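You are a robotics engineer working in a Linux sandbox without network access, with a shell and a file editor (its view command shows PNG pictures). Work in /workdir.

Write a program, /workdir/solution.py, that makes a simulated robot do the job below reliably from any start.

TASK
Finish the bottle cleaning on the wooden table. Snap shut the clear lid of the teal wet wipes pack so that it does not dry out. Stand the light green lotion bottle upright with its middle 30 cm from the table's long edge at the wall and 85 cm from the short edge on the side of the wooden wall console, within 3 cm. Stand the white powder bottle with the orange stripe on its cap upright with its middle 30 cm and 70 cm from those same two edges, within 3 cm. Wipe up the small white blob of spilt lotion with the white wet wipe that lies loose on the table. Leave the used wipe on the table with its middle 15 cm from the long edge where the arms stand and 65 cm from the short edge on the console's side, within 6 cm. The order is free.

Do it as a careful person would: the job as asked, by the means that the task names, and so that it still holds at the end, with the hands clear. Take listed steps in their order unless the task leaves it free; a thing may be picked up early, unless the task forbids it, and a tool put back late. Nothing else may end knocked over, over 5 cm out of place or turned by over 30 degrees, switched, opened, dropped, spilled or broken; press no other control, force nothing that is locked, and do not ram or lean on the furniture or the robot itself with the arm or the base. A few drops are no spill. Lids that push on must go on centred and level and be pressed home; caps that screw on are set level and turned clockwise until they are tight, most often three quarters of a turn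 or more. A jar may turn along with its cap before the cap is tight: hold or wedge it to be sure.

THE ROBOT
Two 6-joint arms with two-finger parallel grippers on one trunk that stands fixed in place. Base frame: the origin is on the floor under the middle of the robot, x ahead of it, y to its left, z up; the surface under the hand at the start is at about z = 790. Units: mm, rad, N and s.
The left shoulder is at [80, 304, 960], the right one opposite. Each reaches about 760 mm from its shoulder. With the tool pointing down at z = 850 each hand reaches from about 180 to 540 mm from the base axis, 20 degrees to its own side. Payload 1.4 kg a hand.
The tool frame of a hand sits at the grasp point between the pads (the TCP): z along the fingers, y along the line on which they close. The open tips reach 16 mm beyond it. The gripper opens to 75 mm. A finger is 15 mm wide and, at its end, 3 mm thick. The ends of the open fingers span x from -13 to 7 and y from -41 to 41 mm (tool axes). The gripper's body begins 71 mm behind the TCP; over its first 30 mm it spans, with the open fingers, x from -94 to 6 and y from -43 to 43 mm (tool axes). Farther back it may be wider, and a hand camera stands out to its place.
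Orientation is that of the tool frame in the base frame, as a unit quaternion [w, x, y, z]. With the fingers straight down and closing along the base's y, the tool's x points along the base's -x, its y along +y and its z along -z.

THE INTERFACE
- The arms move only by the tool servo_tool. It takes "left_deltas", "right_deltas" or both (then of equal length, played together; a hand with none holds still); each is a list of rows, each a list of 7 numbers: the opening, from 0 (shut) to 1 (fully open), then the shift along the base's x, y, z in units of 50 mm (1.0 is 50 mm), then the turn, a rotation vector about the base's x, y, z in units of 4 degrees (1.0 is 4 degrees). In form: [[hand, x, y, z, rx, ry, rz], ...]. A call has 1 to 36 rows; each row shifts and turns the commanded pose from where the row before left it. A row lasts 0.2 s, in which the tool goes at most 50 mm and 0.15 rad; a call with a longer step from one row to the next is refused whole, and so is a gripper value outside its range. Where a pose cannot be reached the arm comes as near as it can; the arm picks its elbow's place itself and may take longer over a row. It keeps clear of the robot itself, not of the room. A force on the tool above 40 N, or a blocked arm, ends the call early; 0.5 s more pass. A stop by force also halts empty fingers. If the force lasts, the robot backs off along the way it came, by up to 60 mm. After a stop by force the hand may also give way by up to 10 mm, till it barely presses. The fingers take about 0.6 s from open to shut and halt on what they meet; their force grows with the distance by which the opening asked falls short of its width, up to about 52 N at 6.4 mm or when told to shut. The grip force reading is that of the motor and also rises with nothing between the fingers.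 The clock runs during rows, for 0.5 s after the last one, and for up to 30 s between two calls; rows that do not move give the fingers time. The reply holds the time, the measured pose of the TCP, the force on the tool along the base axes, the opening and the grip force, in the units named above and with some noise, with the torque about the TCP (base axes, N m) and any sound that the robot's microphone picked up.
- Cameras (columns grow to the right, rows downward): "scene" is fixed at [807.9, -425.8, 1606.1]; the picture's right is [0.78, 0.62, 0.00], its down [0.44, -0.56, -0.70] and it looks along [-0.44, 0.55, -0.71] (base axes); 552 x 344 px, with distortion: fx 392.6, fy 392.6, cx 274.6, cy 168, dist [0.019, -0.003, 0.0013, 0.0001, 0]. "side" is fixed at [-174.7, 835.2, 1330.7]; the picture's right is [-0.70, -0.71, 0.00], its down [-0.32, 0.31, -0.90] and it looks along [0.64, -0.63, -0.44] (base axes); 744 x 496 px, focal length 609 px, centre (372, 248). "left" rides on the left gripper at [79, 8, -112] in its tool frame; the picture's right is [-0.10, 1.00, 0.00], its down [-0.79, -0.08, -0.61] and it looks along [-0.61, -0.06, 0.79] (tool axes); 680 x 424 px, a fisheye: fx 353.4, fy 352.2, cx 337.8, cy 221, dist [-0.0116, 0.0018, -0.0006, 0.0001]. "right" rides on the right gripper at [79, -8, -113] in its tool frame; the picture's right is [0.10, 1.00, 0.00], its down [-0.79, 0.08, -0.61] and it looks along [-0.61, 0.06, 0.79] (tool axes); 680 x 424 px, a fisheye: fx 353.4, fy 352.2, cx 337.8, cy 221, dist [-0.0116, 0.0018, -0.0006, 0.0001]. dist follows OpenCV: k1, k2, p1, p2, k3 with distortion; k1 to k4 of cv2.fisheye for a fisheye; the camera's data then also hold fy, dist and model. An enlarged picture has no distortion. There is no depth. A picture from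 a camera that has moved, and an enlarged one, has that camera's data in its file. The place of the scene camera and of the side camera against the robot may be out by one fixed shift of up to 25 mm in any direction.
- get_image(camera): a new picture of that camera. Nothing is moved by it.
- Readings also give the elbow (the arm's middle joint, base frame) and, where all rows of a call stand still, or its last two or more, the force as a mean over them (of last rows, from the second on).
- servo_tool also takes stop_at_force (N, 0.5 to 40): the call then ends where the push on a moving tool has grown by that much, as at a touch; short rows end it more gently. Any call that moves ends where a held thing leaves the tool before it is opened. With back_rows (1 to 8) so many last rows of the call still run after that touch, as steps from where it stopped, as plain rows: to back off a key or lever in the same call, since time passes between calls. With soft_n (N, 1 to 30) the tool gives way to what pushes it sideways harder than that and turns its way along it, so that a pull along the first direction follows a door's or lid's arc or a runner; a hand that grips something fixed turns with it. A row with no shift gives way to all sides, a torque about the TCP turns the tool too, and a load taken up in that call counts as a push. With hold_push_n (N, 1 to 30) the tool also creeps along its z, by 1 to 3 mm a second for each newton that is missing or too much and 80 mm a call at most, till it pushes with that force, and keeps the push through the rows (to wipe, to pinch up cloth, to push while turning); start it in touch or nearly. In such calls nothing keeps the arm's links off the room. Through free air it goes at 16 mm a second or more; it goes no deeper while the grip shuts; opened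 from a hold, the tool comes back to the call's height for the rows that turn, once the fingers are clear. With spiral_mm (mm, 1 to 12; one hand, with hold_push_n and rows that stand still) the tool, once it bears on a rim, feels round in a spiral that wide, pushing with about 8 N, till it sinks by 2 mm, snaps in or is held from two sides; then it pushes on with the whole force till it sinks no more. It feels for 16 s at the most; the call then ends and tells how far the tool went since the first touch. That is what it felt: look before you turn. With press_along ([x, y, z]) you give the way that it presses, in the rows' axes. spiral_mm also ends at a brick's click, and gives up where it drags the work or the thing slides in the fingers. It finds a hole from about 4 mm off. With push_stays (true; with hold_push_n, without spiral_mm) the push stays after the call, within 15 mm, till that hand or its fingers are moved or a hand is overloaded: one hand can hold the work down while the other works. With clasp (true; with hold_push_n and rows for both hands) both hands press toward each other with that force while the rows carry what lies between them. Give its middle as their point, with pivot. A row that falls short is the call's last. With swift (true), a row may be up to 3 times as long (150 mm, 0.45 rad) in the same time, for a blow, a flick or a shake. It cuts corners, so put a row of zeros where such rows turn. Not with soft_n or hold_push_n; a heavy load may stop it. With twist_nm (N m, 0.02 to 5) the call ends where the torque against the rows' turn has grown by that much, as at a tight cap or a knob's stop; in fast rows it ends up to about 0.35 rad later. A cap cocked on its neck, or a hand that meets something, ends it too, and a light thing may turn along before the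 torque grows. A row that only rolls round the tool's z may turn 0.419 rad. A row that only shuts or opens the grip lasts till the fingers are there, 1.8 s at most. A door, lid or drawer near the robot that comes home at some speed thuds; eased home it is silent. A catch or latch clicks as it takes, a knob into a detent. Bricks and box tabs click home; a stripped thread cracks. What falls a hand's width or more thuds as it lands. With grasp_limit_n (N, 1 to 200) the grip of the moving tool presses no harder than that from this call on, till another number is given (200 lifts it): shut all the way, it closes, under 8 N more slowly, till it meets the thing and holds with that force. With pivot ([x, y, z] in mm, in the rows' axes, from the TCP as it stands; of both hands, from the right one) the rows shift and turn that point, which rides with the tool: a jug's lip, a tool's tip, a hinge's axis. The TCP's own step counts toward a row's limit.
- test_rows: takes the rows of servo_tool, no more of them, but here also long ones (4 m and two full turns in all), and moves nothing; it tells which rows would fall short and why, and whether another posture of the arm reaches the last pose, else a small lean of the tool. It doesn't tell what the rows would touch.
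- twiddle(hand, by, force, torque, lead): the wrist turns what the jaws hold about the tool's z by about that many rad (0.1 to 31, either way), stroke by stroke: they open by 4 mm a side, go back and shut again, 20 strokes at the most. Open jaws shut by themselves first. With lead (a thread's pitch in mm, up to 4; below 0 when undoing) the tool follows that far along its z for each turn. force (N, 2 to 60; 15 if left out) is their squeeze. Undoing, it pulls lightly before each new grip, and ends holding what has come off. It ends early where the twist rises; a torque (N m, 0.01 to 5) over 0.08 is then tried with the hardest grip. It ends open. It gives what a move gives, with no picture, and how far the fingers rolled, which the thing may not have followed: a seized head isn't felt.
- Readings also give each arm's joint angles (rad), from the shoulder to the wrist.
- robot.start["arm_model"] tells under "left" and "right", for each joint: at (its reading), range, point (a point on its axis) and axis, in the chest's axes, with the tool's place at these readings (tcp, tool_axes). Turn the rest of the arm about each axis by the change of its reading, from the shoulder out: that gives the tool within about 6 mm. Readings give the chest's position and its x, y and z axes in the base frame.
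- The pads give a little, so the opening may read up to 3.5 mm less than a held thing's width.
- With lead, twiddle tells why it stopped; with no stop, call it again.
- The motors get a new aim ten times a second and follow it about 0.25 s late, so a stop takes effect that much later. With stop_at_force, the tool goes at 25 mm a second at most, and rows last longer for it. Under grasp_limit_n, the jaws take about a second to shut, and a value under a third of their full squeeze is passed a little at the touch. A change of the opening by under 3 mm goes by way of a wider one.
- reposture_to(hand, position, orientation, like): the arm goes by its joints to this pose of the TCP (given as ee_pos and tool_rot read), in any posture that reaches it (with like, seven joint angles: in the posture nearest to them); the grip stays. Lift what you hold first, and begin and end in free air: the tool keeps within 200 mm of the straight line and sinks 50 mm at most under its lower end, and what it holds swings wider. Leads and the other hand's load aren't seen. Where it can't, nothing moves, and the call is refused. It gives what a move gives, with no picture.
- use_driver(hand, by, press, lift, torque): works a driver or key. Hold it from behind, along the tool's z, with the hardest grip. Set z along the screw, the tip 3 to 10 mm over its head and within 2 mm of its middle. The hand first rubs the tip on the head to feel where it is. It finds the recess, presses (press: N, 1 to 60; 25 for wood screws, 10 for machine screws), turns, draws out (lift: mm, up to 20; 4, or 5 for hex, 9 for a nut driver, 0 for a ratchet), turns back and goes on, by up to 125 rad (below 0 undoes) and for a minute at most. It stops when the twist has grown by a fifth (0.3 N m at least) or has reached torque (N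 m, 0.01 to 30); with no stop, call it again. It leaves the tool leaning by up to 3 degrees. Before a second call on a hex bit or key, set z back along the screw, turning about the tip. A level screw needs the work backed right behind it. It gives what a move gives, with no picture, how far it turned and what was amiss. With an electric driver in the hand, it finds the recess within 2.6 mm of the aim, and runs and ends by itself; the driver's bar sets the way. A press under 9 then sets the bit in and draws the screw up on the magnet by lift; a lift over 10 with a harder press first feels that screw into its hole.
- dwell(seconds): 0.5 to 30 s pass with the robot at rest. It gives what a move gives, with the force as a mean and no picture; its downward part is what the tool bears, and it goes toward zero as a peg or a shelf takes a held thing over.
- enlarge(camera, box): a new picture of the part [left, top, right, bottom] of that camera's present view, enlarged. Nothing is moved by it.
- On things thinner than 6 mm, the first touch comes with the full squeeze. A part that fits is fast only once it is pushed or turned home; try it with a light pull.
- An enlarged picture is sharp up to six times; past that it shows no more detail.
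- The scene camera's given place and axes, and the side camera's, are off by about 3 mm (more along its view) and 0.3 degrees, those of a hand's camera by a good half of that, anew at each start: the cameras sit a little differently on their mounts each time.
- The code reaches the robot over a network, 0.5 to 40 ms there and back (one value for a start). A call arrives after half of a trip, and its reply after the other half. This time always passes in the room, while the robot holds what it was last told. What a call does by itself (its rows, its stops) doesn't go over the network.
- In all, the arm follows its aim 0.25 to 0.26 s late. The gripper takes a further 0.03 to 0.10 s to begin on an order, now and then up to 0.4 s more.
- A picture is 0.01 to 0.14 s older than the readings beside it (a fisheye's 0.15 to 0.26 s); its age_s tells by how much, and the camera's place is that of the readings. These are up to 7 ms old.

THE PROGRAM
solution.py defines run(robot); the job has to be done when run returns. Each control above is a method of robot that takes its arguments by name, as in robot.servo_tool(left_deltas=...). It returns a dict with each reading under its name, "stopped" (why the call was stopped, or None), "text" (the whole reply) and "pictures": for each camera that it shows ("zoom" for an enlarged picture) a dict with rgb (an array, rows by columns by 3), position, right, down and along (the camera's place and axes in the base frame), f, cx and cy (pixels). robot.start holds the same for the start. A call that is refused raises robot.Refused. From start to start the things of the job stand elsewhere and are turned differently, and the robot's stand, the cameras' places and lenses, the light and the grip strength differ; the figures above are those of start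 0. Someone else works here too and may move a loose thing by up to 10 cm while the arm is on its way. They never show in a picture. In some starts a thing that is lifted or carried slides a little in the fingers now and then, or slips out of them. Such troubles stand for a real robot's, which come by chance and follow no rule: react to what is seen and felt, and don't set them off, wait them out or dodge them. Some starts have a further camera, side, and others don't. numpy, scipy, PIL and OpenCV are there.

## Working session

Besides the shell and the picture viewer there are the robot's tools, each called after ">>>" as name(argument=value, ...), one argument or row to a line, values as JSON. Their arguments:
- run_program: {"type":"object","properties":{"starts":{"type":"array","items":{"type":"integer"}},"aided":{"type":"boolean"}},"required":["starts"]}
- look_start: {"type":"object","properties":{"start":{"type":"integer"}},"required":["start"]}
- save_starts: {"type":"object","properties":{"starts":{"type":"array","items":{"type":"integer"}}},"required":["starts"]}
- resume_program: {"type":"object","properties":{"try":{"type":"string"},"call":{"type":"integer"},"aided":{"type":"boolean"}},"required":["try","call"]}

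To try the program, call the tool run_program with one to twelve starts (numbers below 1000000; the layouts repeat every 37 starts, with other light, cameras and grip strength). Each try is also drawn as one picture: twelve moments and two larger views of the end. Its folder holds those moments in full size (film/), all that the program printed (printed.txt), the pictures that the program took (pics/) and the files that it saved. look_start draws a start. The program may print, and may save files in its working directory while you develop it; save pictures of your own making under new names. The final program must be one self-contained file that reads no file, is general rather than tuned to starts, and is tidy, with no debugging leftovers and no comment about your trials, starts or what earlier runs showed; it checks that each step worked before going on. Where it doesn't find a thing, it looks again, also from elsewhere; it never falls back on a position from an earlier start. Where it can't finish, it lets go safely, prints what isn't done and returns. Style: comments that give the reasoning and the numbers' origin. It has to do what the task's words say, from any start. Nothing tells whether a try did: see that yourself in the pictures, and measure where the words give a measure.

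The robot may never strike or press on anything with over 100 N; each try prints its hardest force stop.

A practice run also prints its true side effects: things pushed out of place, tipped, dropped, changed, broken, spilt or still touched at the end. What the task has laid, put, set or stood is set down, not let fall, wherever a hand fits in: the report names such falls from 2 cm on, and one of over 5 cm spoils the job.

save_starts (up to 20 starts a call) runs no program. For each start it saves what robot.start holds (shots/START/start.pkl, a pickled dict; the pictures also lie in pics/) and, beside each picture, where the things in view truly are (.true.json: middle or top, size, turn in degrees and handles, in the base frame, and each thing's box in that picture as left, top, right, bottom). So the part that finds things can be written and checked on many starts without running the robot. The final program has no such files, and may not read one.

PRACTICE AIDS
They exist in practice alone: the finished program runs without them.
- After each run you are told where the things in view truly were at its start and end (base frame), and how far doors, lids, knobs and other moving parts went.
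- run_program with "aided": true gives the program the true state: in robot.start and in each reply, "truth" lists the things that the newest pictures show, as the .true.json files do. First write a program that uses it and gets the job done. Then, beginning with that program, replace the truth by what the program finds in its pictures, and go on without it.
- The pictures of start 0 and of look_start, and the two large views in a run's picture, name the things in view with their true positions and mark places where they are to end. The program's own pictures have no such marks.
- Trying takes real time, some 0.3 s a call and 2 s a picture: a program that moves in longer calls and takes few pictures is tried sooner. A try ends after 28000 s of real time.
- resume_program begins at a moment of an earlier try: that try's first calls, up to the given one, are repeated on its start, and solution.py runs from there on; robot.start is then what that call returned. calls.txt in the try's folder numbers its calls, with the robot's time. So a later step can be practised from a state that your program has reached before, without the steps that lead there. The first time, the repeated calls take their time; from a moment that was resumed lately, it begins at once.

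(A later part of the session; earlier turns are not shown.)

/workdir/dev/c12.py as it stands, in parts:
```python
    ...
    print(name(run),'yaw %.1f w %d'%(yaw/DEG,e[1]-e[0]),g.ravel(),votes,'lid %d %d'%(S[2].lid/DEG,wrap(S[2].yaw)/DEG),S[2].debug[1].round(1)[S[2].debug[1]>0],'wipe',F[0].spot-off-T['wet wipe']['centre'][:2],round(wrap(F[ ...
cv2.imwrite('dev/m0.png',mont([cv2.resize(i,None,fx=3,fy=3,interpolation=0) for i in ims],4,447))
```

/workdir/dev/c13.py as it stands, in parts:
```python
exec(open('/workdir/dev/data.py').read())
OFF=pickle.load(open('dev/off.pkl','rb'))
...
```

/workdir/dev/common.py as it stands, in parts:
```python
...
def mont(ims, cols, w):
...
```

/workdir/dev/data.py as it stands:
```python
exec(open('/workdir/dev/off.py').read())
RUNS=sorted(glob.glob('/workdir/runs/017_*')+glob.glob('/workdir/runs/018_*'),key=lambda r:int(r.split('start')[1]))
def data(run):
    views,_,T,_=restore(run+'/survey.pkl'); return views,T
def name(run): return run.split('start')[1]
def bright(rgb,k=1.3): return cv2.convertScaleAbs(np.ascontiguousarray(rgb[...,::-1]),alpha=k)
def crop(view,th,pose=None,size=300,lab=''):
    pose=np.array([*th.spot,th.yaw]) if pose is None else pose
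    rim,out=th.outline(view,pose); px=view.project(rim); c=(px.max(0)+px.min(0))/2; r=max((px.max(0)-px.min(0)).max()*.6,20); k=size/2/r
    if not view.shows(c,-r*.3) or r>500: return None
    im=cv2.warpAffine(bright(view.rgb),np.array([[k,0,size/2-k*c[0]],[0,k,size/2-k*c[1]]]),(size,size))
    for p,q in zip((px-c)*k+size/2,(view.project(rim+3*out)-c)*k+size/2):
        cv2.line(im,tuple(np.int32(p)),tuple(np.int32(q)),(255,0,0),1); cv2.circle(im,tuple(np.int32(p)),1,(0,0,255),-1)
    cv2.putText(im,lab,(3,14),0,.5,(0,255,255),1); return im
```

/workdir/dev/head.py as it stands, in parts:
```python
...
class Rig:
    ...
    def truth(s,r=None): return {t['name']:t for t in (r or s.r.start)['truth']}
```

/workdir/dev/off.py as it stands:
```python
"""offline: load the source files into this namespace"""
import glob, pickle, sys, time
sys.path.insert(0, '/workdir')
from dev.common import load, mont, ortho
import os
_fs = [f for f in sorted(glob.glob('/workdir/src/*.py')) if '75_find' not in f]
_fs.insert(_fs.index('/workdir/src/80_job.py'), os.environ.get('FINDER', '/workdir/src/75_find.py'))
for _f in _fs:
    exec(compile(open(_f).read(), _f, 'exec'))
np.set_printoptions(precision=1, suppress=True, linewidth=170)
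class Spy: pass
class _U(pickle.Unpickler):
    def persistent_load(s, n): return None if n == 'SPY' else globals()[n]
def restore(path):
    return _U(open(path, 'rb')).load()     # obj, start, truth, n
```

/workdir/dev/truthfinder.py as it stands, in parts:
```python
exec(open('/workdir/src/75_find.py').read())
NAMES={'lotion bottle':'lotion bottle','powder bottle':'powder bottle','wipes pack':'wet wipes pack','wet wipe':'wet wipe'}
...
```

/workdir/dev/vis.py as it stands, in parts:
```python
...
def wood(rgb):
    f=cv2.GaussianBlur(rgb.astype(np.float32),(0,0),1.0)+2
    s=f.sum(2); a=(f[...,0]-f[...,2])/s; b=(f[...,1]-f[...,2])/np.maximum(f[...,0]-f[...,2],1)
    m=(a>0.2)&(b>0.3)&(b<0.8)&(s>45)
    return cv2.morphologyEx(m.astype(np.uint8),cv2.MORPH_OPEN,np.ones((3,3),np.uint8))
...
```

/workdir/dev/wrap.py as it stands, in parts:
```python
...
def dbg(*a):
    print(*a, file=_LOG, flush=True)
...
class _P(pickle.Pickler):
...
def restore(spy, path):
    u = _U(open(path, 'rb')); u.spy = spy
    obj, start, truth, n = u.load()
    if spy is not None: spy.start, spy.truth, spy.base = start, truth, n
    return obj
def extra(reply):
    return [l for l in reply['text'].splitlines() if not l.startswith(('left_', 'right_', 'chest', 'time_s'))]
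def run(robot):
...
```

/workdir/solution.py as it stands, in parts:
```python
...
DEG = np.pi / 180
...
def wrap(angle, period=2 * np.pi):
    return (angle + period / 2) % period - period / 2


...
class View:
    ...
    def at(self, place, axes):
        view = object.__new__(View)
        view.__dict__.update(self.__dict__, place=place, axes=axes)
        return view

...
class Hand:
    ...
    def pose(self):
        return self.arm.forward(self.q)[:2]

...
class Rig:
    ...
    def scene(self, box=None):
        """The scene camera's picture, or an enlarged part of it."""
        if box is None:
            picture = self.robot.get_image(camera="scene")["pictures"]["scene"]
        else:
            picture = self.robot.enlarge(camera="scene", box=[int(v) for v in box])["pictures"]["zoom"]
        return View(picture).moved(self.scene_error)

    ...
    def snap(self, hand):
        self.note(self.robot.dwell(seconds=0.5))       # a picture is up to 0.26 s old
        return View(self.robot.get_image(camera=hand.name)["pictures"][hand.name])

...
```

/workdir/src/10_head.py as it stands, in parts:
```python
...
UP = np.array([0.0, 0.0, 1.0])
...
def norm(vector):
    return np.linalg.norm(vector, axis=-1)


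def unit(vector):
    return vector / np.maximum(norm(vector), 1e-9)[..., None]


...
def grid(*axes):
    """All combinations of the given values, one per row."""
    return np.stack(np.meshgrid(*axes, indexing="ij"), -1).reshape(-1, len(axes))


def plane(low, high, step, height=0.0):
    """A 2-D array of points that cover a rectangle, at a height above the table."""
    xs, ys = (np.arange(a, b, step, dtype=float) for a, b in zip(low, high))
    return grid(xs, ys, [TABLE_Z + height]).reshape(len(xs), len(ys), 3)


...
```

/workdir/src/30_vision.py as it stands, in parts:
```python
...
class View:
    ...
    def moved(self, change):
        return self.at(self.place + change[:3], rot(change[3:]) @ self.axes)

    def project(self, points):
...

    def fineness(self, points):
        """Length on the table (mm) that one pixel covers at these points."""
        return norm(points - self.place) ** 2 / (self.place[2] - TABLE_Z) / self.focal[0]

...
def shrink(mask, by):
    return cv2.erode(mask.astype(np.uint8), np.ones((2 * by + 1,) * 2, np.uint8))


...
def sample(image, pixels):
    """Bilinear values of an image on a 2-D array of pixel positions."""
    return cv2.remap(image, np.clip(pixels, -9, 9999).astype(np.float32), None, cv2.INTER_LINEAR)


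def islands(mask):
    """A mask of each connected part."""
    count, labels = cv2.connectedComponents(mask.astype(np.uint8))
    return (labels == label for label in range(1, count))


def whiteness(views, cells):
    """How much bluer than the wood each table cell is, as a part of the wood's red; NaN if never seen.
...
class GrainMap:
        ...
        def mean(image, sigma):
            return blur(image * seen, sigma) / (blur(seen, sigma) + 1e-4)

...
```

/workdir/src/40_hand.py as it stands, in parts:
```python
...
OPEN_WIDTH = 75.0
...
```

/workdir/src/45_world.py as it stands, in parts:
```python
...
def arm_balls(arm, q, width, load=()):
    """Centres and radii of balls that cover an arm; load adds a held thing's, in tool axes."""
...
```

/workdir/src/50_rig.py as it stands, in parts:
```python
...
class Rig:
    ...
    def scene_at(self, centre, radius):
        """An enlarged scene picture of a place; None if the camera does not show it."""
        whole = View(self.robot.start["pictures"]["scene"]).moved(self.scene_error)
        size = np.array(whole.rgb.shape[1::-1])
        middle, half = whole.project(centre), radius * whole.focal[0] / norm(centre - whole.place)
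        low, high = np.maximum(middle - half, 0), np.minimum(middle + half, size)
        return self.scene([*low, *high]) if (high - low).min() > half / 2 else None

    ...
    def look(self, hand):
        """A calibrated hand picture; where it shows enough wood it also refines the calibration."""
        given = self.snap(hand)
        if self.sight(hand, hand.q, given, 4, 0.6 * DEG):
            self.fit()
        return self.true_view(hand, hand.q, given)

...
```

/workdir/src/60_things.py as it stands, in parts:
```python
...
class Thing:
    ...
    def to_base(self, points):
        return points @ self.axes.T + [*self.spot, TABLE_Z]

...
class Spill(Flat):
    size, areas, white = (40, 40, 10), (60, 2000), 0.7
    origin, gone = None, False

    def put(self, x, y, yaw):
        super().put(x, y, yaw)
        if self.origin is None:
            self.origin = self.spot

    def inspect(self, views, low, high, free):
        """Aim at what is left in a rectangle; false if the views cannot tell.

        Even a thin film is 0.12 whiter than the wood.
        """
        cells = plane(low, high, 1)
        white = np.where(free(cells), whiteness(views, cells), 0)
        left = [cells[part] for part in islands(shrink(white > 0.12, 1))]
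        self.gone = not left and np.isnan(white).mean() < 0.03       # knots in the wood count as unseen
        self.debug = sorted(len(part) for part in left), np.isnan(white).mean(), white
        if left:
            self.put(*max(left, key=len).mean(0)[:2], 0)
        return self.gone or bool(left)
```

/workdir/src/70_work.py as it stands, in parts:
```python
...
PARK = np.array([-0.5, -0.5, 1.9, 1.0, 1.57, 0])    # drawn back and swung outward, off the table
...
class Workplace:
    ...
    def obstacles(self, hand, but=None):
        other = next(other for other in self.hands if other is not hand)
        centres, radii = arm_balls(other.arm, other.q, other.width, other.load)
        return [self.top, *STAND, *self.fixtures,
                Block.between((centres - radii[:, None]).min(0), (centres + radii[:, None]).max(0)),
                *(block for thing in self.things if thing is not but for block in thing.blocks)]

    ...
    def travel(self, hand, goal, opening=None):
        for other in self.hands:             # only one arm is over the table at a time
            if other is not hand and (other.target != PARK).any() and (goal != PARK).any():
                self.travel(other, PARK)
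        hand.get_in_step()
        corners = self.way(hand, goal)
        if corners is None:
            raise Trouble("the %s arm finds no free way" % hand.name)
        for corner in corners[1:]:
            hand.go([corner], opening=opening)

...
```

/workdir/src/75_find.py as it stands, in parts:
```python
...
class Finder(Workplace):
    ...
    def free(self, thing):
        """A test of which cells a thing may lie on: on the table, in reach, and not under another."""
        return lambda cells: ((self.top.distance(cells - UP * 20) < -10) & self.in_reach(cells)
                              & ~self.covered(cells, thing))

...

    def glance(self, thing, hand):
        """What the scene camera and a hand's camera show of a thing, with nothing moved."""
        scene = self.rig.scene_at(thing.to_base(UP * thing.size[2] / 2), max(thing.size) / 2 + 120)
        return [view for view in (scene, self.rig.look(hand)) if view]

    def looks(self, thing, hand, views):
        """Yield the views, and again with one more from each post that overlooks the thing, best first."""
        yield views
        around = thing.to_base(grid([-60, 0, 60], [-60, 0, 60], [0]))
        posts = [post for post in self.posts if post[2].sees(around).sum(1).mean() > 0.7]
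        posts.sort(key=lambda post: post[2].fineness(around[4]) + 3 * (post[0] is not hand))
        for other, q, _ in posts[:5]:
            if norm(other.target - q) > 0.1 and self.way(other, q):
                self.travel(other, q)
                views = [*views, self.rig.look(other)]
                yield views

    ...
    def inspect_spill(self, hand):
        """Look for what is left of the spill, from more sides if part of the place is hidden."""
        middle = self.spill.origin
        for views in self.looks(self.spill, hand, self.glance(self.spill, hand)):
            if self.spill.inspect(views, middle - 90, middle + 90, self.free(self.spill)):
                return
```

```bash
cd /workdir && sed -n '/the wipe$/,$p' src/80_job.py | head -60
```

```text
    # ------------------------------------------------------------ the wipe

    def tip_poses(self, hand, place, headings, steps):
        """The least risky tool attitude for fingertip steps (along the heading, up) about a place.

        Returns its risk and the postures.
        """
        heading, pitch = grid(headings, np.arange(45, 86, 5) * DEG).T
        tools, (along, up) = aim(heading, pitch), np.array(steps, float).T[..., None, None]
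        tcps = [*place[:2], TABLE_Z] + along * turn(2, heading)[..., 0] + up * UP - tools @ TIP
        touched = [self.top, *self.wipe.blocks, *self.spill.blocks]
        risks = (self.risks(hand, tcps, tools, touched=touched) + np.cos(pitch)
                 + np.sin(heading - np.mean(headings)) ** 2)
        best = risks.argmin()
        return risks[best], hand.arm.inverse(tcps[:, best], tools[best])

    def pinch_poses(self, hand):
        """The fingers close across the wipe's width, which gathers it into a long bow tie."""
        bearing = hand.bearing(self.wipe.spot)
        heading = bearing + wrap(self.wipe.yaw - bearing, np.pi)
        return self.tip_poses(hand, self.wipe.spot, heading + np.arange(-60, 61, 15) * DEG, [(0, 110), (0, 35), (0, 2)])

    def rub_poses(self, hand, spot, side):
        """Come down with one wing on the spot, then rub the wipe's whole length over it three times.

        Crosswise strokes only plough the lotion ahead; lengthwise it stays under the cloth.
        """
        steps = [(30, 70), (30, 4), *[(along, 4) for along in (0, -32, 0, 32) * 3]]
        return self.tip_poses(hand, spot, hand.bearing(spot) + np.arange(-45, 46, 15) * DEG,
                              np.array(steps) * [side, 1])

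    def lay_poses(self, hand, spot):
        return self.tip_poses(hand, spot, hand.bearing(spot) + np.arange(-60, 61, 15) * DEG, [(0, 70), (0, 120), (0, 6)])

    def holds_wipe(self, hand):
        """A pinched wipe shows pale just before the fingertips."""
        tcp, tool = hand.pose()
        view = self.rig.true_view(hand, hand.q, self.rig.snap(hand))
        return (view.sees(tcp + grid([12, 18, 24], [-4, 0, 4], [18]) @ tool.T) @ PALE).mean() > 0.4

    def pinch(self):
        """Pinch up the wipe with the hand that is best for all of the wiping; None if it has moved."""
        hand = min(self.hands, key=lambda hand: self.pinch_poses(hand)[0] + self.lay_poses(hand, self.wipe.goal)[0]
                   + self.rub_poses(hand, self.spill.spot, 1)[0])
        danger, path = self.pinch_poses(hand)
        if danger > 9:
            raise Trouble("no hand can get at the wipe")
        self.travel(hand, path[0], opening=50 / OPEN_WIDTH)
        if self.anything_moved(self.wipe, hand):
            return None
        hand.go(path[1:2], 120)
        hand.settle()
        hand.go(path[2:], 40)
        hand.hold(3, effort=-UP * 5)         # the fingertips must bear on the cloth to gather it
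        hand.hold(7, opening=0)
        hand.load, self.wipe.blocks, self.wipe.lost = WIPE_BALLS, [], True
        return hand

    def bring_wipe(self, hand, posture):
        """Lift the wipe and take it to a posture; false if it is not in the fingers there."""
```

```bash
cd /workdir && python3 - <<'EOF'
p='src/70_work.py'; s=open(p).read()
s=s.replace('''        other = next(other for other in self.hands if other is not hand)
        centres, radii = arm_balls(other.arm, other.q, other.width, other.load)
''','''        """Only one arm is over the table at a time; the other one is parked."""
        other = next(other for other in self.hands if other is not hand)
        centres, radii = arm_balls(other.arm, PARK, OPEN_WIDTH)
''')
s=s.replace('''        for other in self.hands:             # only one arm is over the table at a time
''','''        for other in self.hands:
''')
open(p,'w').write(s)
EOF
export OMP_NUM_THREADS=1 OPENBLAS_NUM_THREADS=1; (python3 dev/dry.py 0 19 1 > dev/dry1.txt 2>&1 &) ; python3 dev/dry.py 19 37 1 > dev/dry2.txt 2>&1; sleep 15; cut -c1-220 dev/dry1.txt dev/dry2.txt
```

```text
0 powder b->308,640 Ll p30 s0 n1 | Lp p35 s0 n1 | left sim 188 cpu 22
1 wet wipe->596,-398 Ll p30 s10 n1 | Lp p20 s20 n1 | right sim 195 cpu 24
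2 wet wipe->261,-88 Ll p30 s10 n2 | Lp p30 s20 n1 | right sim 202 cpu 27
3 powder b->429,638 Ll p30 s0 n1 | Lp p25 s0 n2 | left sim 192 cpu 19
4 wet wipe->392,-42 Ll p30 s10 n2 | Lp p25 s10 n1 | right sim 198 cpu 30
5 powder b->529,432 Lp p35 s-10 n1 | Ll p30 s0 n1 | left sim 190 cpu 24
6 powder b->484,390 Ll p30 s10 n2 | Lp p20 s-10 n1 | right sim 202 cpu 25
7 lotion b->466,252 Ll p25 s10 n1 | Lp p30 s-20 n2 | right sim 200 cpu 28
8 powder b->619,131 Ll p30 s20 n1 | Lp p30 s30 n1 | right sim 190 cpu 26
9 wet wipe->277,22 Lp p40 s-30 n1 | Ll p30 s-20 n1 | left sim 195 cpu 25
10 wet wipe->411,-114 Lp p35 s-20 n1 | Ll p30 s-10 n1 | left sim 197 cpu 22
11 powder b->342,271 Ll p30 s-10 n2 | Lp p25 s-20 n1 | right sim 206 cpu 26
12 wet wipe->344,-263 Lp p30 s-20 n1 | Ll p30 s20 n1 | right sim 198 cpu 28
13 lotion b->551,300 Lp p20 s-40 n1 | Ll p30 s20 n1 | right sim 196 cpu 23
14 powder b->521,401 Ll p25 s-10 n2 | Lp p25 s20 n1 | left sim 199 cpu 25
15 powder b->556,409 Lp p30 s0 n1 | Ll p25 s20 n1 | right sim 200 cpu 28
16 wet wipe->262,-36 Lp p25 s10 n1 | Ll p25 s20 n1 | right sim 206 cpu 23
17 wet wipe->491,-497 !! no hand can get at the lid | Lp p35 s-20 n1 | Ll p30 s-10 n1 | right | the lid of the wipes pack is not shut sim 180 cpu 24
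19 powder b->510,272 Ll p30 s-10 n2 | Lp p30 s-20 n1 | right sim 201 cpu 30
20 wet wipe->425,-310 Ll p30 s0 n2 | Lp p30 s10 n1 | right sim 200 cpu 28
21 lotion b->397,550 Lp p25 s0 n1 | Ll p25 s0 n1 | left sim 191 cpu 20
22 wet wipe->584,-405 Lp p25 s10 n1 | Ll p30 s10 n1 | right sim 198 cpu 26
23 powder b->558,36 Lp p30 s0 n1 | Ll p30 s10 n1 | right sim 191 cpu 26
24 powder b->471,312 Ll p30 s-10 n2 | Lp p35 s20 n1 | left sim 196 cpu 26
25 wet wipe->305,-189 Lp p25 s20 n1 | Ll p25 s20 n1 | right sim 202 cpu 24
26 wet wipe->407,-21 Ll p30 s10 n2 | Lp p25 s0 n1 | right sim 197 cpu 21
27 wet wipe->473,-208 Lp p15 s10 n1 | Ll p30 s0 n1 | right sim 193 cpu 20
28 powder b->484,108 Ll p30 s0 n2 | Lp p30 s0 n1 | right sim 199 cpu 23
29 powder b->440,71 Lp p30 s10 n1 | Ll p30 s10 n1 | right sim 197 cpu 26
30 powder b->501,183 Ll p30 s0 n2 | Lp p30 s0 n1 | right sim 199 cpu 25
31 wet wipe->542,-437 Ll p30 s10 n2 | Lp p30 s10 n1 | right sim 200 cpu 28
32 powder b->521,522 Ll p30 s-10 n1 | Lp p30 s-20 n2 | right sim 199 cpu 25
33 powder b->521,82 Ll p30 s0 n1 | Lp p35 s0 n1 | right sim 192 cpu 25
34 wet wipe->376,-31 Ll p30 s10 n1 | Lp p35 s10 n1 | right sim 193 cpu 21
35 lotion b->368,287 Lp p25 s20 n1 | Ll p25 s10 n1 | right sim 197 cpu 22
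36 powder b->548,187 Ll p25 s0 n2 | Lp p25 s10 n1 | right sim 199 cpu 25
```

```bash
cd /workdir && cat > dev/exp10.py <<'EOF'


NAMES={'lotion bottle':'lotion bottle','powder bottle':'powder bottle','wipes pack':'wet wipes pack','wet wipe':'wet wipe'}
def experiment(robot):
    def now(): return '[%d %.0fs]' % (robot.base + len(robot.log), next((l[2]['time_s'] for l in robot.log[::-1] if 'time_s' in l[2]), 0))
    def tr(thing):
        t = robot.truth.get(NAMES.get(thing.name))
        return '' if t is None else 'true %s yaw %s tilt %s' % (t['centre'], t.get('yaw'), t.get('tilt'))
    def st(thing): return 'None' if thing.spot is None else '%s %.0f' % (thing.spot, thing.yaw / DEG)
    def light(views):
        out = []
        for v in views:
            v = v.at(v.place, v.axes); v.__dict__.pop('colours', None); out.append(v)
        return out
    def wrapm(cls, name, after=None, before=None):
        old = getattr(cls, name)
        def f(self, *a, **k):
            if before: before(self, *a, **k)
            try: r = old(self, *a, **k)
            except Trouble as e:
                dbg(now(), '!!', name, e); raise
            if after: after(self, r, *a, **k)
            return r
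        setattr(cls, name, f)
    def surveyed(job, r):
        dbg(now(), 'survey', len(job.rig.sightings), 'goals', [t.goal for t in (*job.bottles, job.wipe)], robot.truth.get('wooden table', {}).get('top'), 'lid %.0f' % (job.pack.lid / DEG))
        for t in job.things: dbg('    ', t.name, st(t), t.lost, tr(t))
        dbg('    blocks', [(*map(int, b.centre[:2]), *map(int, b.core[:2]), int(b.centre[2] + b.core[2] - 790)) for b in job.fixtures[1:]])
    wrapm(Finder, 'survey', surveyed)
    wrapm(Finder, 'measure_table', before=lambda job, views: robot.shots.append(('survey', None, light(views), dict(robot.truth))))
    wrapm(Finder, 'anything_moved', lambda job, r, thing, hand: dbg(now(), 'MOVED' if r else 'still', thing.name, st(thing), tr(thing)))
    wrapm(Finder, 'find', lambda job, r, thing, *a: dbg(now(), 'found', thing.name, st(thing), tr(thing), 'goal', thing.goal, 'lid %.0f clicks %d' % (job.pack.lid / DEG, job.rig.clicks) if thing is job.pack else ''))
    for cls in (Solid, Flat, Spill):
        for m in ('locate', 'shifted', 'inspect'):
            if m in cls.__dict__ or (cls is Flat and m == 'shifted'):
                wrapm(cls, m, before=lambda thing, views, *a, m=m: len(views) < 15 and robot.shots.append((m + ' ' + thing.name, np.array([*thing.spot, thing.yaw]), light(views), dict(robot.truth))))
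    wrapm(Finder, 'inspect_spill', lambda job, r, hand: dbg(now(), 'spill', job.spill.gone, job.spill.spot - job.spill.origin, job.spill.debug[0][-4:], round(job.spill.debug[1], 3)))
    wrapm(Job, 'holds_wipe', lambda job, r, hand: dbg(now(), 'holds', r, hand.name, hand.width, robot.truth.get('wet wipe', {}).get('centre')))
    def inhand(job, bottle, hand, tag):
        job.rig.scene(); job.rig.snap(hand); t = robot.truth.get(bottle.name); p, R = hand.pose()
        if t: dbg(now(), tag, hand.name, bottle.name, 'pitch %.0f' % (np.arctan2(-R[2, 2], -R[2, 0]) / DEG), 'in hand', (t['centre'] - p) @ R, 'skew %.0f tilt %s foot %s' % (wrap(t['yaw'] * DEG - np.arctan2(R[1, 1], R[0, 1]) + np.pi / 2, np.pi) / DEG, t['tilt'], t['foot_top_z'][0] - 790), 'w', hand.width)
    wrapm(Job, 'carry', lambda job, r, bottle, hand, legs: inhand(job, bottle, hand, 'carried'), lambda job, bottle, hand, legs: inhand(job, bottle, hand, 'gripped'))
    wrapm(Rig, 'note', lambda rig, r, reply: [dbg(now(), '   >', l[:230]) for l in extra(reply) if reply.get('stopped') or 'heard' in l or 'reach' in l])
    try: main(robot)
    finally: _P(open('shots.pkl', 'wb')).dump((robot.shots, None, None, 0))
EOF
cat > build.sh <<'EOF'
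#!/bin/bash
# ./build.sh            final program;   ./build.sh dev/expN.py   experiment with logging (the real run() becomes main())
cd /workdir
if [ -z "$1" ]; then cat src/*.py | grep -v 'self.debug' > solution.py; else (cat src/*.py | sed 's/^def run(robot)/def main(robot)/'; cat "$@" dev/wrap.py) > solution.py; fi
python3 -m py_compile solution.py && wc -l solution.py
EOF
./build.sh dev/exp10.py
```

```text
1670 solution.py
```

>>> run_program(
  starts=[0,2],
  aided=true,
)

```text
start 0: the program ran to its end; ended at 364 s after 196 calls; force stops 0; side effects: none; picture: runs/021_start0/film.png
truly, at the start (base frame, mm): wipes lid middle [439.0, -171.0, 845.0], turned to 163.2 degrees (shut 0.0, open 172.0); lotion bottle middle [281.0, 527.0, 877.0], turned -90.0 degrees; wooden table top [600.0, 450.0, 790.0], turned -90.0 degrees; powder bottle middle [407.0, 623.0, 863.0], turned -90.0 degrees; wet wipe middle [324.0, 134.0, 794.0], its own corners [[263.0, 159.0, 793.0], [383.0, 146.0, 790.0], [388.0, 186.0, 790.0], [278.0, 175.0, 790.0]], 49% lying open; flip lid middle [281.0, 527.0, 969.0], turned to -0.0 degrees (shut 0.0, open 150.0); wet wipes pack middle [447.0, -108.0, 812.0], turned -7.0 degrees; bottle cap middle [407.0, 623.0, 940.0], turned -90.0 degrees
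truly, at the end (base frame, mm): wipes lid middle [447.0, -106.0, 837.0], turned to -0.0 degrees (shut 0.0, open 172.0); lotion bottle middle [693.0, 554.0, 877.0], turned -159.0 degrees; wooden table top [600.0, 450.0, 790.0], turned -90.0 degrees; powder bottle middle [692.0, 404.0, 863.0], turned -161.0 degrees; wet wipe middle [349.0, 356.0, 797.0], its own corners [[304.0, 377.0, 796.0], [392.0, 374.0, 790.0], [365.0, 393.0, 795.0], [313.0, 376.0, 798.0]], 28% lying open; bottle cap middle [692.0, 404.0, 940.0], turned -161.0 degrees
truly, parts that move: wipes lid turns from 0 (shut) to 172 (open) degrees: 163.2 at the start, -0 to 163.2 on the way, -0 at the end; flip lid turns from 0 (shut) to 150 (open) degrees: -0 at the start, -0 to -0 on the way, -0 at the end
Done.

start 2: the program ran to its end; ended at 383 s after 197 calls; force stops 0; side effects: none; picture: runs/021_start2/film.png
truly, at the start (base frame, mm): wipes lid middle [439.0, -471.0, 845.0], turned to 163.2 degrees (shut 0.0, open 172.0); lotion bottle middle [271.0, 176.0, 877.0], turned -90.0 degrees; wooden table top [600.0, 150.0, 790.0], turned -90.0 degrees; powder bottle middle [482.0, 248.0, 863.0], turned -90.0 degrees; wet wipe middle [324.0, -166.0, 794.0], its own corners [[263.0, -141.0, 793.0], [383.0, -154.0, 790.0], [388.0, -114.0, 790.0], [278.0, -125.0, 790.0]], 49% lying open; flip lid middle [271.0, 176.0, 969.0], turned to -0.0 degrees (shut 0.0, open 150.0); bottle cap middle [482.0, 248.0, 940.0], turned -90.0 degrees; wet wipes pack middle [447.0, -408.0, 812.0], turned -7.0 degrees
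truly, at the end (base frame, mm): wipes lid middle [447.0, -407.0, 837.0], turned to -0.0 degrees (shut 0.0, open 172.0); lotion bottle middle [697.0, 248.0, 877.0], turned -18.0 degrees; wooden table top [600.0, 150.0, 790.0], turned -90.0 degrees; powder bottle middle [699.0, 99.0, 863.0], turned -27.0 degrees; wet wipe middle [349.0, 50.0, 796.0], its own corners [[313.0, 42.0, 790.0], [380.0, 79.0, 790.0], [378.0, 97.0, 790.0], [317.0, 47.0, 795.0]], 27% lying open; wet wipes pack middle [447.0, -408.0, 812.0], turned -7.0 degrees
truly, parts that move: wipes lid turns from 0 (shut) to 172 (open) degrees: 163.2 at the start, -0 to 163.2 on the way, -0 at the end; flip lid turns from 0 (shut) to 150 (open) degrees: -0 at the start, -0 to -0 on the way, -0 at the end
Done.
```

```bash
cd /workdir; cp -r src /workdir/dev/src_021; cat runs/021_start0/dev.txt runs/021_start2/dev.txt | cut -c1-250
```

```text
[63 81s] survey 15 goals [array([701.1, 553.5]), array([701.6, 403.5]), array([359.8, 352.3])] [600.0, 450.0, 790.0] lid 165
     lotion bottle [288.3 529. ] 90 False true [281.0, 527.0, 877.0] yaw -90.0 tilt 0
     powder bottle [414.8 624. ] 90 False true [407.0, 623.0, 863.0] yaw -90.0 tilt 0
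     wipes pack [ 453.5 -107.4] -7 False true [447.0, -108.0, 812.0] yaw -7.0 tilt 0
     wet wipe [336.9 142.7] -170 False true [324.0, 134.0, 794.0] yaw None tilt None
     spilt lotion [527.2 200.1] 106 False 
    blocks [(717, 801, 35, 20, 40), (862, 276, 30, 25, 240), (867, 371, 35, 80, 240)]
[68 115s] still wipes pack [ 453.5 -107.4] -7 true [447.0, -108.0, 812.0] yaw -7.0 tilt 0
[73 128s]    > heard: click
[77 131s] found wipes pack [ 456.9 -107.7] -7 true [447.0, -108.0, 812.0] yaw -7.0 tilt 0 goal None lid 0 clicks 1
[83 147s] still lotion bottle [288.3 529. ] 90 true [281.0, 527.0, 877.0] yaw -90.0 tilt 0
[90 158s] gripped left lotion bottle pitch 30 in hand [18.5  8.5 25.8] skew -0 tilt 0 foot 0.0 w 37.0
[100 172s] carried left lotion bottle pitch 30 in hand [23.   2.7 20.1] skew -0 tilt 1 foot 23.0 w 37.0
[107 183s] found lotion bottle [701.1 556.3] 25 true [693.0, 554.0, 877.0] yaw -159.0 tilt 0 goal [701.1 553.5] 
[115 198s] still powder bottle [414.8 624. ] 90 true [407.0, 623.0, 863.0] yaw -90.0 tilt 0
[122 207s] gripped left powder bottle pitch 35 in hand [28.   8.  25.4] skew -0 tilt 0 foot 0.0 w 39.4
[128 216s] carried left powder bottle pitch 35 in hand [33.3  4.3 20.1] skew 0 tilt 1 foot 24.0 w 39.4
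[135 226s] found powder bottle [700.6 404.5] 24 true [692.0, 404.0, 863.0] yaw -161.0 tilt 0 goal [701.6 403.5] 
[140 232s] still wet wipe [336.9 142.7] -170 true [324.0, 134.0, 794.0] yaw None tilt None
[150 256s] holds True left 2.7 [545.0, 197.0, 849.0]
[164 298s] holds True left 2.7 [349.0, 356.0, 852.0]
[167 299s] spill False [-61.5  26.2] [12, 27, 42] 0.0
[172 307s] holds True left 2.7 [426.0, 237.0, 854.0]
[182 342s] holds True left 2.7 [350.0, 355.0, 851.0]
[185 343s] spill True [-61.5  26.2] [] 0.0
[189 347s] holds True left 2.7 [349.0, 356.0, 851.0]
[195 361s] found wet wipe [374.3 355.5] 129 true [349.0, 356.0, 797.0] yaw None tilt None goal [359.8 352.3] 
[64 82s] survey 16 goals [array([688.1, 251.4]), array([688.7, 101.4]), array([340.8,  50.2])] [600.0, 150.0, 790.0] lid 165
     lotion bottle [261.2 176.9] 89 False true [271.0, 176.0, 877.0] yaw -90.0 tilt 0
     powder bottle [472.8 250.7] 91 False true [482.0, 248.0, 863.0] yaw -90.0 tilt 0
     wipes pack [ 436.2 -407.6] 353 False true [447.0, -408.0, 812.0] yaw -7.0 tilt 0
     wet wipe [ 319.7 -157.5] -169 False true [324.0, -166.0, 794.0] yaw None tilt None
     spilt lotion [ 510.6 -100.5] 104 False 
    blocks [(683, 504, 20, 15, 40), (878, -55, 25, 45, 240), (878, 59, 25, 40, 240), (878, 504, 25, 35, 240), (903, 494, 10, 25, 240)]
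[69 116s] still wipes pack [ 436.2 -407.6] 353 true [447.0, -408.0, 812.0] yaw -7.0 tilt 0
[75 130s]    > heard: click
[80 135s] found wipes pack [ 440.  -408.8] 354 true [447.0, -408.0, 812.0] yaw -7.0 tilt 0 goal None lid 0 clicks 1
[86 153s] still powder bottle [472.8 250.7] 91 true [482.0, 248.0, 863.0] yaw -90.0 tilt 0
[91 161s] gripped left powder bottle pitch 35 in hand [22.1  9.1 30.3] skew -9 tilt 1 foot 0.0 w 40.2
[97 171s] carried left powder bottle pitch 35 in hand [20.3  1.6 33.7] skew -9 tilt 1 foot 24.0 w 40.2
[104 181s] found powder bottle [691.7 100.5] -30 true [699.0, 99.0, 863.0] yaw -27.0 tilt 0 goal [688.7 101.4] 
[111 198s] still lotion bottle [261.2 176.9] 89 true [271.0, 176.0, 877.0] yaw -90.0 tilt 0
[116 206s] gripped left lotion bottle pitch 30 in hand [11.8  9.9 27.7] skew -4 tilt 0 foot 0.0 w 37.2
[125 220s] carried left lotion bottle pitch 30 in hand [ 9.5  0.7 34.7] skew -5 tilt 1 foot 24.0 w 37.2
[132 230s] found lotion bottle [688.4 250.5] -22 true [697.0, 248.0, 877.0] yaw -18.0 tilt 0 goal [688.1 251.4] 
[138 238s] still wet wipe [ 319.7 -157.5] -169 true [324.0, -166.0, 794.0] yaw None tilt None
[150 264s] holds True right 2.1 [541.0, -87.0, 850.0]
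[164 306s] holds True right 2.4 [349.0, 45.0, 847.0]
[167 307s] spill False [-60.9 -11.3] [26] 0.0
[172 315s] holds True right 2.4 [427.0, -127.0, 847.0]
[183 354s] holds True right 2.4 [353.0, 50.0, 857.0]
[186 355s] spill True [-60.9 -11.3] [] 0.0
[190 360s] holds True right 2.4 [351.0, 48.0, 853.0]
[196 377s] found wet wipe [338.9  52.1] -142 true [349.0, 50.0, 796.0] yaw None tilt None goal [340.8  50.2] 
```

View /workdir/runs/021_start2/film.png

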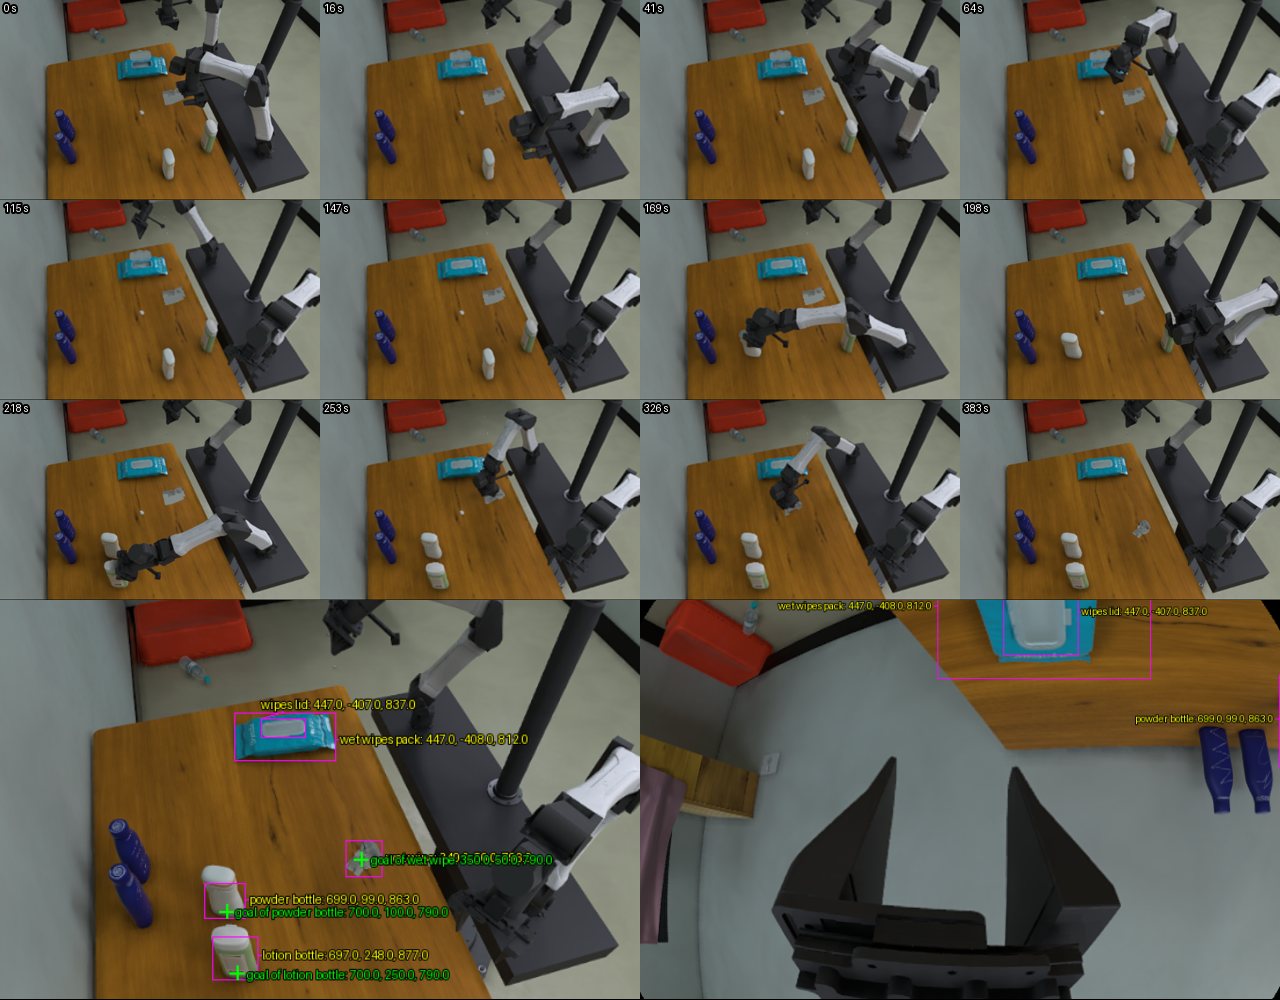

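```bash
cd /workdir && ls -l --time-style=full-iso runs/021_start0/ runs/021_start2/ | awk '{print $5,$7,$9}'; ls -l --time-style=full-iso runs/021_start2/pics/*.png | awk '{print substr($7,1,8),$9}' | sed 's#runs/021_start2/pics/##' | tr '\n' ';'; sed -n 138,200p runs/021_start2/calls.txt | cut -c1-90
```

```text
  
  
4049 00:00:00.000000000 calls.txt
2213 00:31:31.242772607 dev.txt
4096 00:32:12.958774132 film
1442887 00:00:00.000000000 film.png
4079595 00:31:34.791034260 log.pkl
4096 00:31:30.096054390 pics
6 00:31:34.774772737 printed.txt
33443827 00:31:34.786772737 shots.pkl
84954 00:12:04.919181940 solution.py
  
  
  
4080 00:00:00.000000000 calls.txt
2267 00:32:36.050774976 dev.txt
4096 00:33:25.030776766 film
1380632 00:00:00.000000000 film.png
4097535 00:32:43.190775237 log.pkl
4096 00:32:35.030183209 pics
6 00:32:43.167683054 printed.txt
33444524 00:32:43.186775237 shots.pkl
84954 00:12:04.070206690 solution.py
00:00:00 000_left.png;00:00:00 000_right.png;00:00:00 000_scene.png;00:00:00 000_side.png;00:00:00 008_zoom.png;00:00:00 009_zoom.png;00:00:00 010_zoom.png;00:00:00 011_zoom.png;00:00:00 012_zoom.png;00:00:00 013_zoom.png;00:00:00 014_zoom.png;00:00:00 015_zoom.png;00:00:00 016_zoom.png;00:00:00 019_left.png;00:00:00 023_left.png;00:00:00 027_left.png;00:00:00 030_left.png;00:00:00 034_left.png;00:00:00 038_left.png;00:00:00 041_left.png;00:00:00 045_left.png;00:00:00 050_right.png;00:00:00 053_right.png;00:00:00 057_right.png;00:00:00 060_right.png;00:00:00 064_right.png;00:00:00 068_right.png;00:00:00 071_right.png;00:00:00 075_right.png;00:00:00 079_zoom.png;00:00:00 081_right.png;00:00:00 082_scene.png;00:00:00 093_zoom.png;00:00:00 095_right.png;00:00:00 099_zoom.png;00:00:00 101_left.png;00:00:00 102_scene.png;00:00:00 105_scene.png;00:00:00 107_left.png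;00:00:00 112_scene.png;00:00:00 114_left.png;00:00:00 120_zoom.png;00:00:00 122_left.png;00:00:00 127_zoom.png;00:00:00 129_left.png;00:00:00 130_scene.png;00:00:00 133_scene.png;00:00:00 135_left.png;00:00:00 143_scene.png;00:00:00 145_left.png;00:00:00 150_zoom.png;00:00:00 152_left.png;00:00:00 156_zoom.png;00:00:00 158_right.png;00:00:00 159_scene.png;00:00:00 172_right.png;00:00:00 189_right.png;00:00:00 190_zoom.png;00:00:00 192_right.png;00:00:00 197_right.png;00:00:00 210_right.png;00:00:00 211_zoom.png;00:00:00 213_right.png;00:00:00 217_right.png;00:00:00 222_zoom.png;00:00:00 224_right.png;138 238.6 s get_image
139 240.3 s servo_tool
140 241.3 s servo_tool
141 242.2 s servo_tool
142 244.3 s servo_tool
143 245.4 s servo_tool
144 253.0 s servo_tool
145 255.6 s servo_tool
146 256.7 s servo_tool
147 261.2 s servo_tool
148 263.4 s servo_tool
149 264.4 s dwell
150 264.4 s get_image
151 265.3 s servo_tool
152 266.3 s servo_tool
153 267.2 s servo_tool
154 268.1 s servo_tool
155 270.6 s servo_tool
156 278.4 s servo_tool
157 286.1 s servo_tool
158 293.9 s servo_tool
159 296.4 s servo_tool
160 298.7 s servo_tool
161 303.0 s servo_tool
162 304.5 s servo_tool
163 305.6 s dwell
164 305.6 s get_image
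165 305.6 s enlarge
166 306.6 s dwell
167 306.6 s get_image
168 308.7 s servo_tool
169 312.1 s servo_tool
170 313.9 s servo_tool
171 314.9 s dwell
172 314.9 s get_image
173 315.8 s servo_tool
174 318.4 s servo_tool
175 326.1 s servo_tool
176 333.8 s servo_tool
177 341.6 s servo_tool
178 345.5 s servo_tool
179 347.6 s servo_tool
180 351.8 s servo_tool
181 353.3 s servo_tool
182 354.4 s dwell
183 354.4 s get_image
184 354.4 s enlarge
185 355.4 s dwell
186 355.4 s get_image
187 357.5 s servo_tool
188 358.6 s servo_tool
189 359.6 s dwell
190 359.7 s get_image
191 361.8 s servo_tool
192 373.6 s servo_tool
193 376.3 s servo_tool
194 376.3 s enlarge
195 377.3 s dwell
196 377.3 s get_image
197 382.7 s servo_tool
```

```bash
cd /workdir && cat > dev/c16.py <<'EOF'
exec(open('/workdir/dev/data.py').read())
ims=[]
for run in sys.argv[1:]:
  for run in sorted(glob.glob('/workdir/runs/'+run+'*')):
    shots=restore(run+'/shots.pkl')[0]
    for tag,pose,views,T in shots:
        if tag.startswith('inspect'):
            cx,cy,_=T['wooden table']['top']; cells=plane([cx-80-110,cy-250-110],[cx-80+110,cy-250+110],.75)
            for v in views[:2]:
                im=bright(sample(v.rgb,v.project(cells)),1.5); cv2.putText(im,name(run),(3,14),0,.5,(0,255,255),1); ims.append(im)
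cv2.imwrite('dev/m0.png',mont(ims,4 if len(ims)<13 else 6,293 if len(ims)<13 else 240))
EOF
python3 dev/c16.py 021
```

```text
(no output)
```

View /workdir/dev/m0.png

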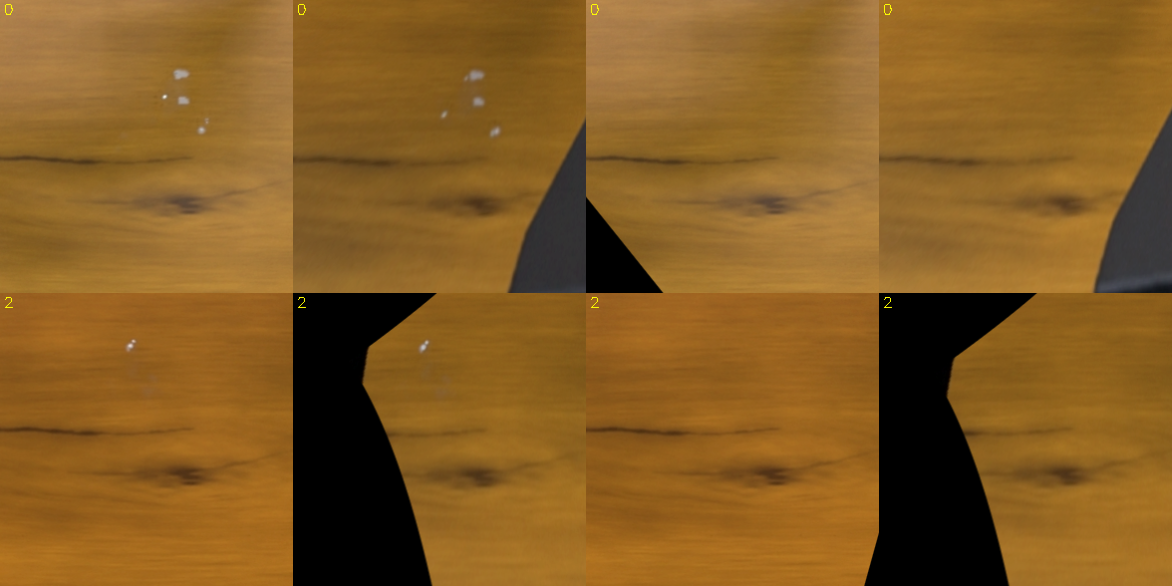

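```bash
cd /workdir && python3 - <<'EOF'
p='src/30_vision.py'; s=open(p).read()
s=s.replace('''    def fineness(self, points):''','''    def without(self, centre, radius):
        """The view with a ball blacked out; black counts as unseen."""
        rim = self.project(centre + radius * unit(grid(*[[-1, -0.4, 0.4, 1]] * 3)))
        view = self.at(self.place, self.axes)
        view.__dict__.pop("colours", None)
        view.rgb = cv2.fillConvexPoly(self.rgb.copy(), cv2.convexHull(np.int32(np.clip(rim, -9999, 9999))), 0)
        return view

    def fineness(self, points):''')
open(p,'w').write(s)

p='src/75_find.py'; s=open(p).read()
a=s.index('    def glance(self'); b=s.index('    def looks(')
s=s[:a]+'''    def uncluttered(self, view):
        """A wipe in the fingers must not be taken for something on the table."""
        for hand in self.hands:
            if hand.load:
                tcp, tool = hand.pose()
                view = view.without(tcp + 25 * tool[:, 2], 75)
        return view

    def glance(self, thing, hand):
        """What the scene camera and a hand's camera show of a thing, with nothing moved."""
        scene = self.rig.scene_at(thing.to_base(UP * thing.size[2] / 2), max(thing.size) / 2 + 140)
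        return [self.uncluttered(view) for view in (scene, self.rig.look(hand)) if view]

'''+s[b:]
s=s.replace("views = [*views, self.rig.look(other)]","views = [*views, self.uncluttered(self.rig.look(other))]")
s=s.replace('''        middle = self.spill.origin
''','')
s=s.replace("self.spill.inspect(views, middle - 90, middle + 90, self.free(self.spill))","self.spill.inspect(views, self.free(self.spill))")
s=s.replace('''        for other, q, _ in posts[:5]:
            if norm''','''        for other, q, _ in posts[:5]:
            if (other is hand or not hand.load) and norm''')
open(p,'w').write(s)

p='src/60_things.py'; s=open(p).read()
a=s.index('    origin, gone = None, False')
s=s[:a]+'''    trail, gone = (), False              # every spot where some of it has been

    def put(self, x, y, yaw):
        super().put(x, y, yaw)
        self.trail = [*self.trail, self.spot]

    def inspect(self, views, free):
        """Aim at what is left along the trail; false if the views cannot tell.

        The wipe spreads specks over 90 mm.  Even a thin film is 0.12 whiter than the wood.
        """
        cells = plane(np.min(self.trail, 0) - 100, np.max(self.trail, 0) + 100, 1)
        away = np.min([norm(cells[..., :2] - spot) for spot in self.trail], 0)
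        white = np.where(free(cells) & (away < 100), whiteness(views, cells), 0)
        left = [cells[part] for part in islands(shrink(white > 0.12, 1))]
        self.gone = not left and np.isnan(white[away < 70]).mean() < 0.03      # knots count as unseen
        self.debug = sorted(len(part) for part in left), np.isnan(white[away < 70]).mean(), white
        if left:
            self.put(*max(left, key=len).mean(0)[:2], 0)
        return self.gone or bool(left)
'''
open(p,'w').write(s)
p='dev/exp10.py'; s=open(p).read()
s=s.replace("job.spill.origin","job.spill.trail[0]").replace("job.rig.scene(); job.rig.snap(hand); t =","job.rig.snap(hand); t =")
open(p,'w').write(s)
EOF
cat > dev/c17.py <<'EOF'
exec(open('/workdir/dev/data.py').read())
for run in sorted(glob.glob('/workdir/runs/021*')):
    shots=restore(run+'/shots.pkl')[0]; s=Spill('s')
    for tag,pose,views,T in shots:
        if tag.startswith('inspect'):
            if not s.trail: s.put(*pose)
            V=[v.without(np.array(T['wet wipe']['centre']),75) for v in views]
            print(s.inspect(V,lambda c:np.ones(c.shape[:2],bool)),s.gone,s.debug[:2])
cv2.imwrite('dev/m0.png',mont([bright(v.rgb) for v in V],2,500))
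EOF
python3 dev/c17.py && ./build.sh dev/exp10.py
```

```text
True False ([2, 11, 27, 42], np.float64(0.0))
True False ([658], np.float64(0.0))
True False ([26], np.float64(0.0))
True True ([], np.float64(0.0))
1685 solution.py
```

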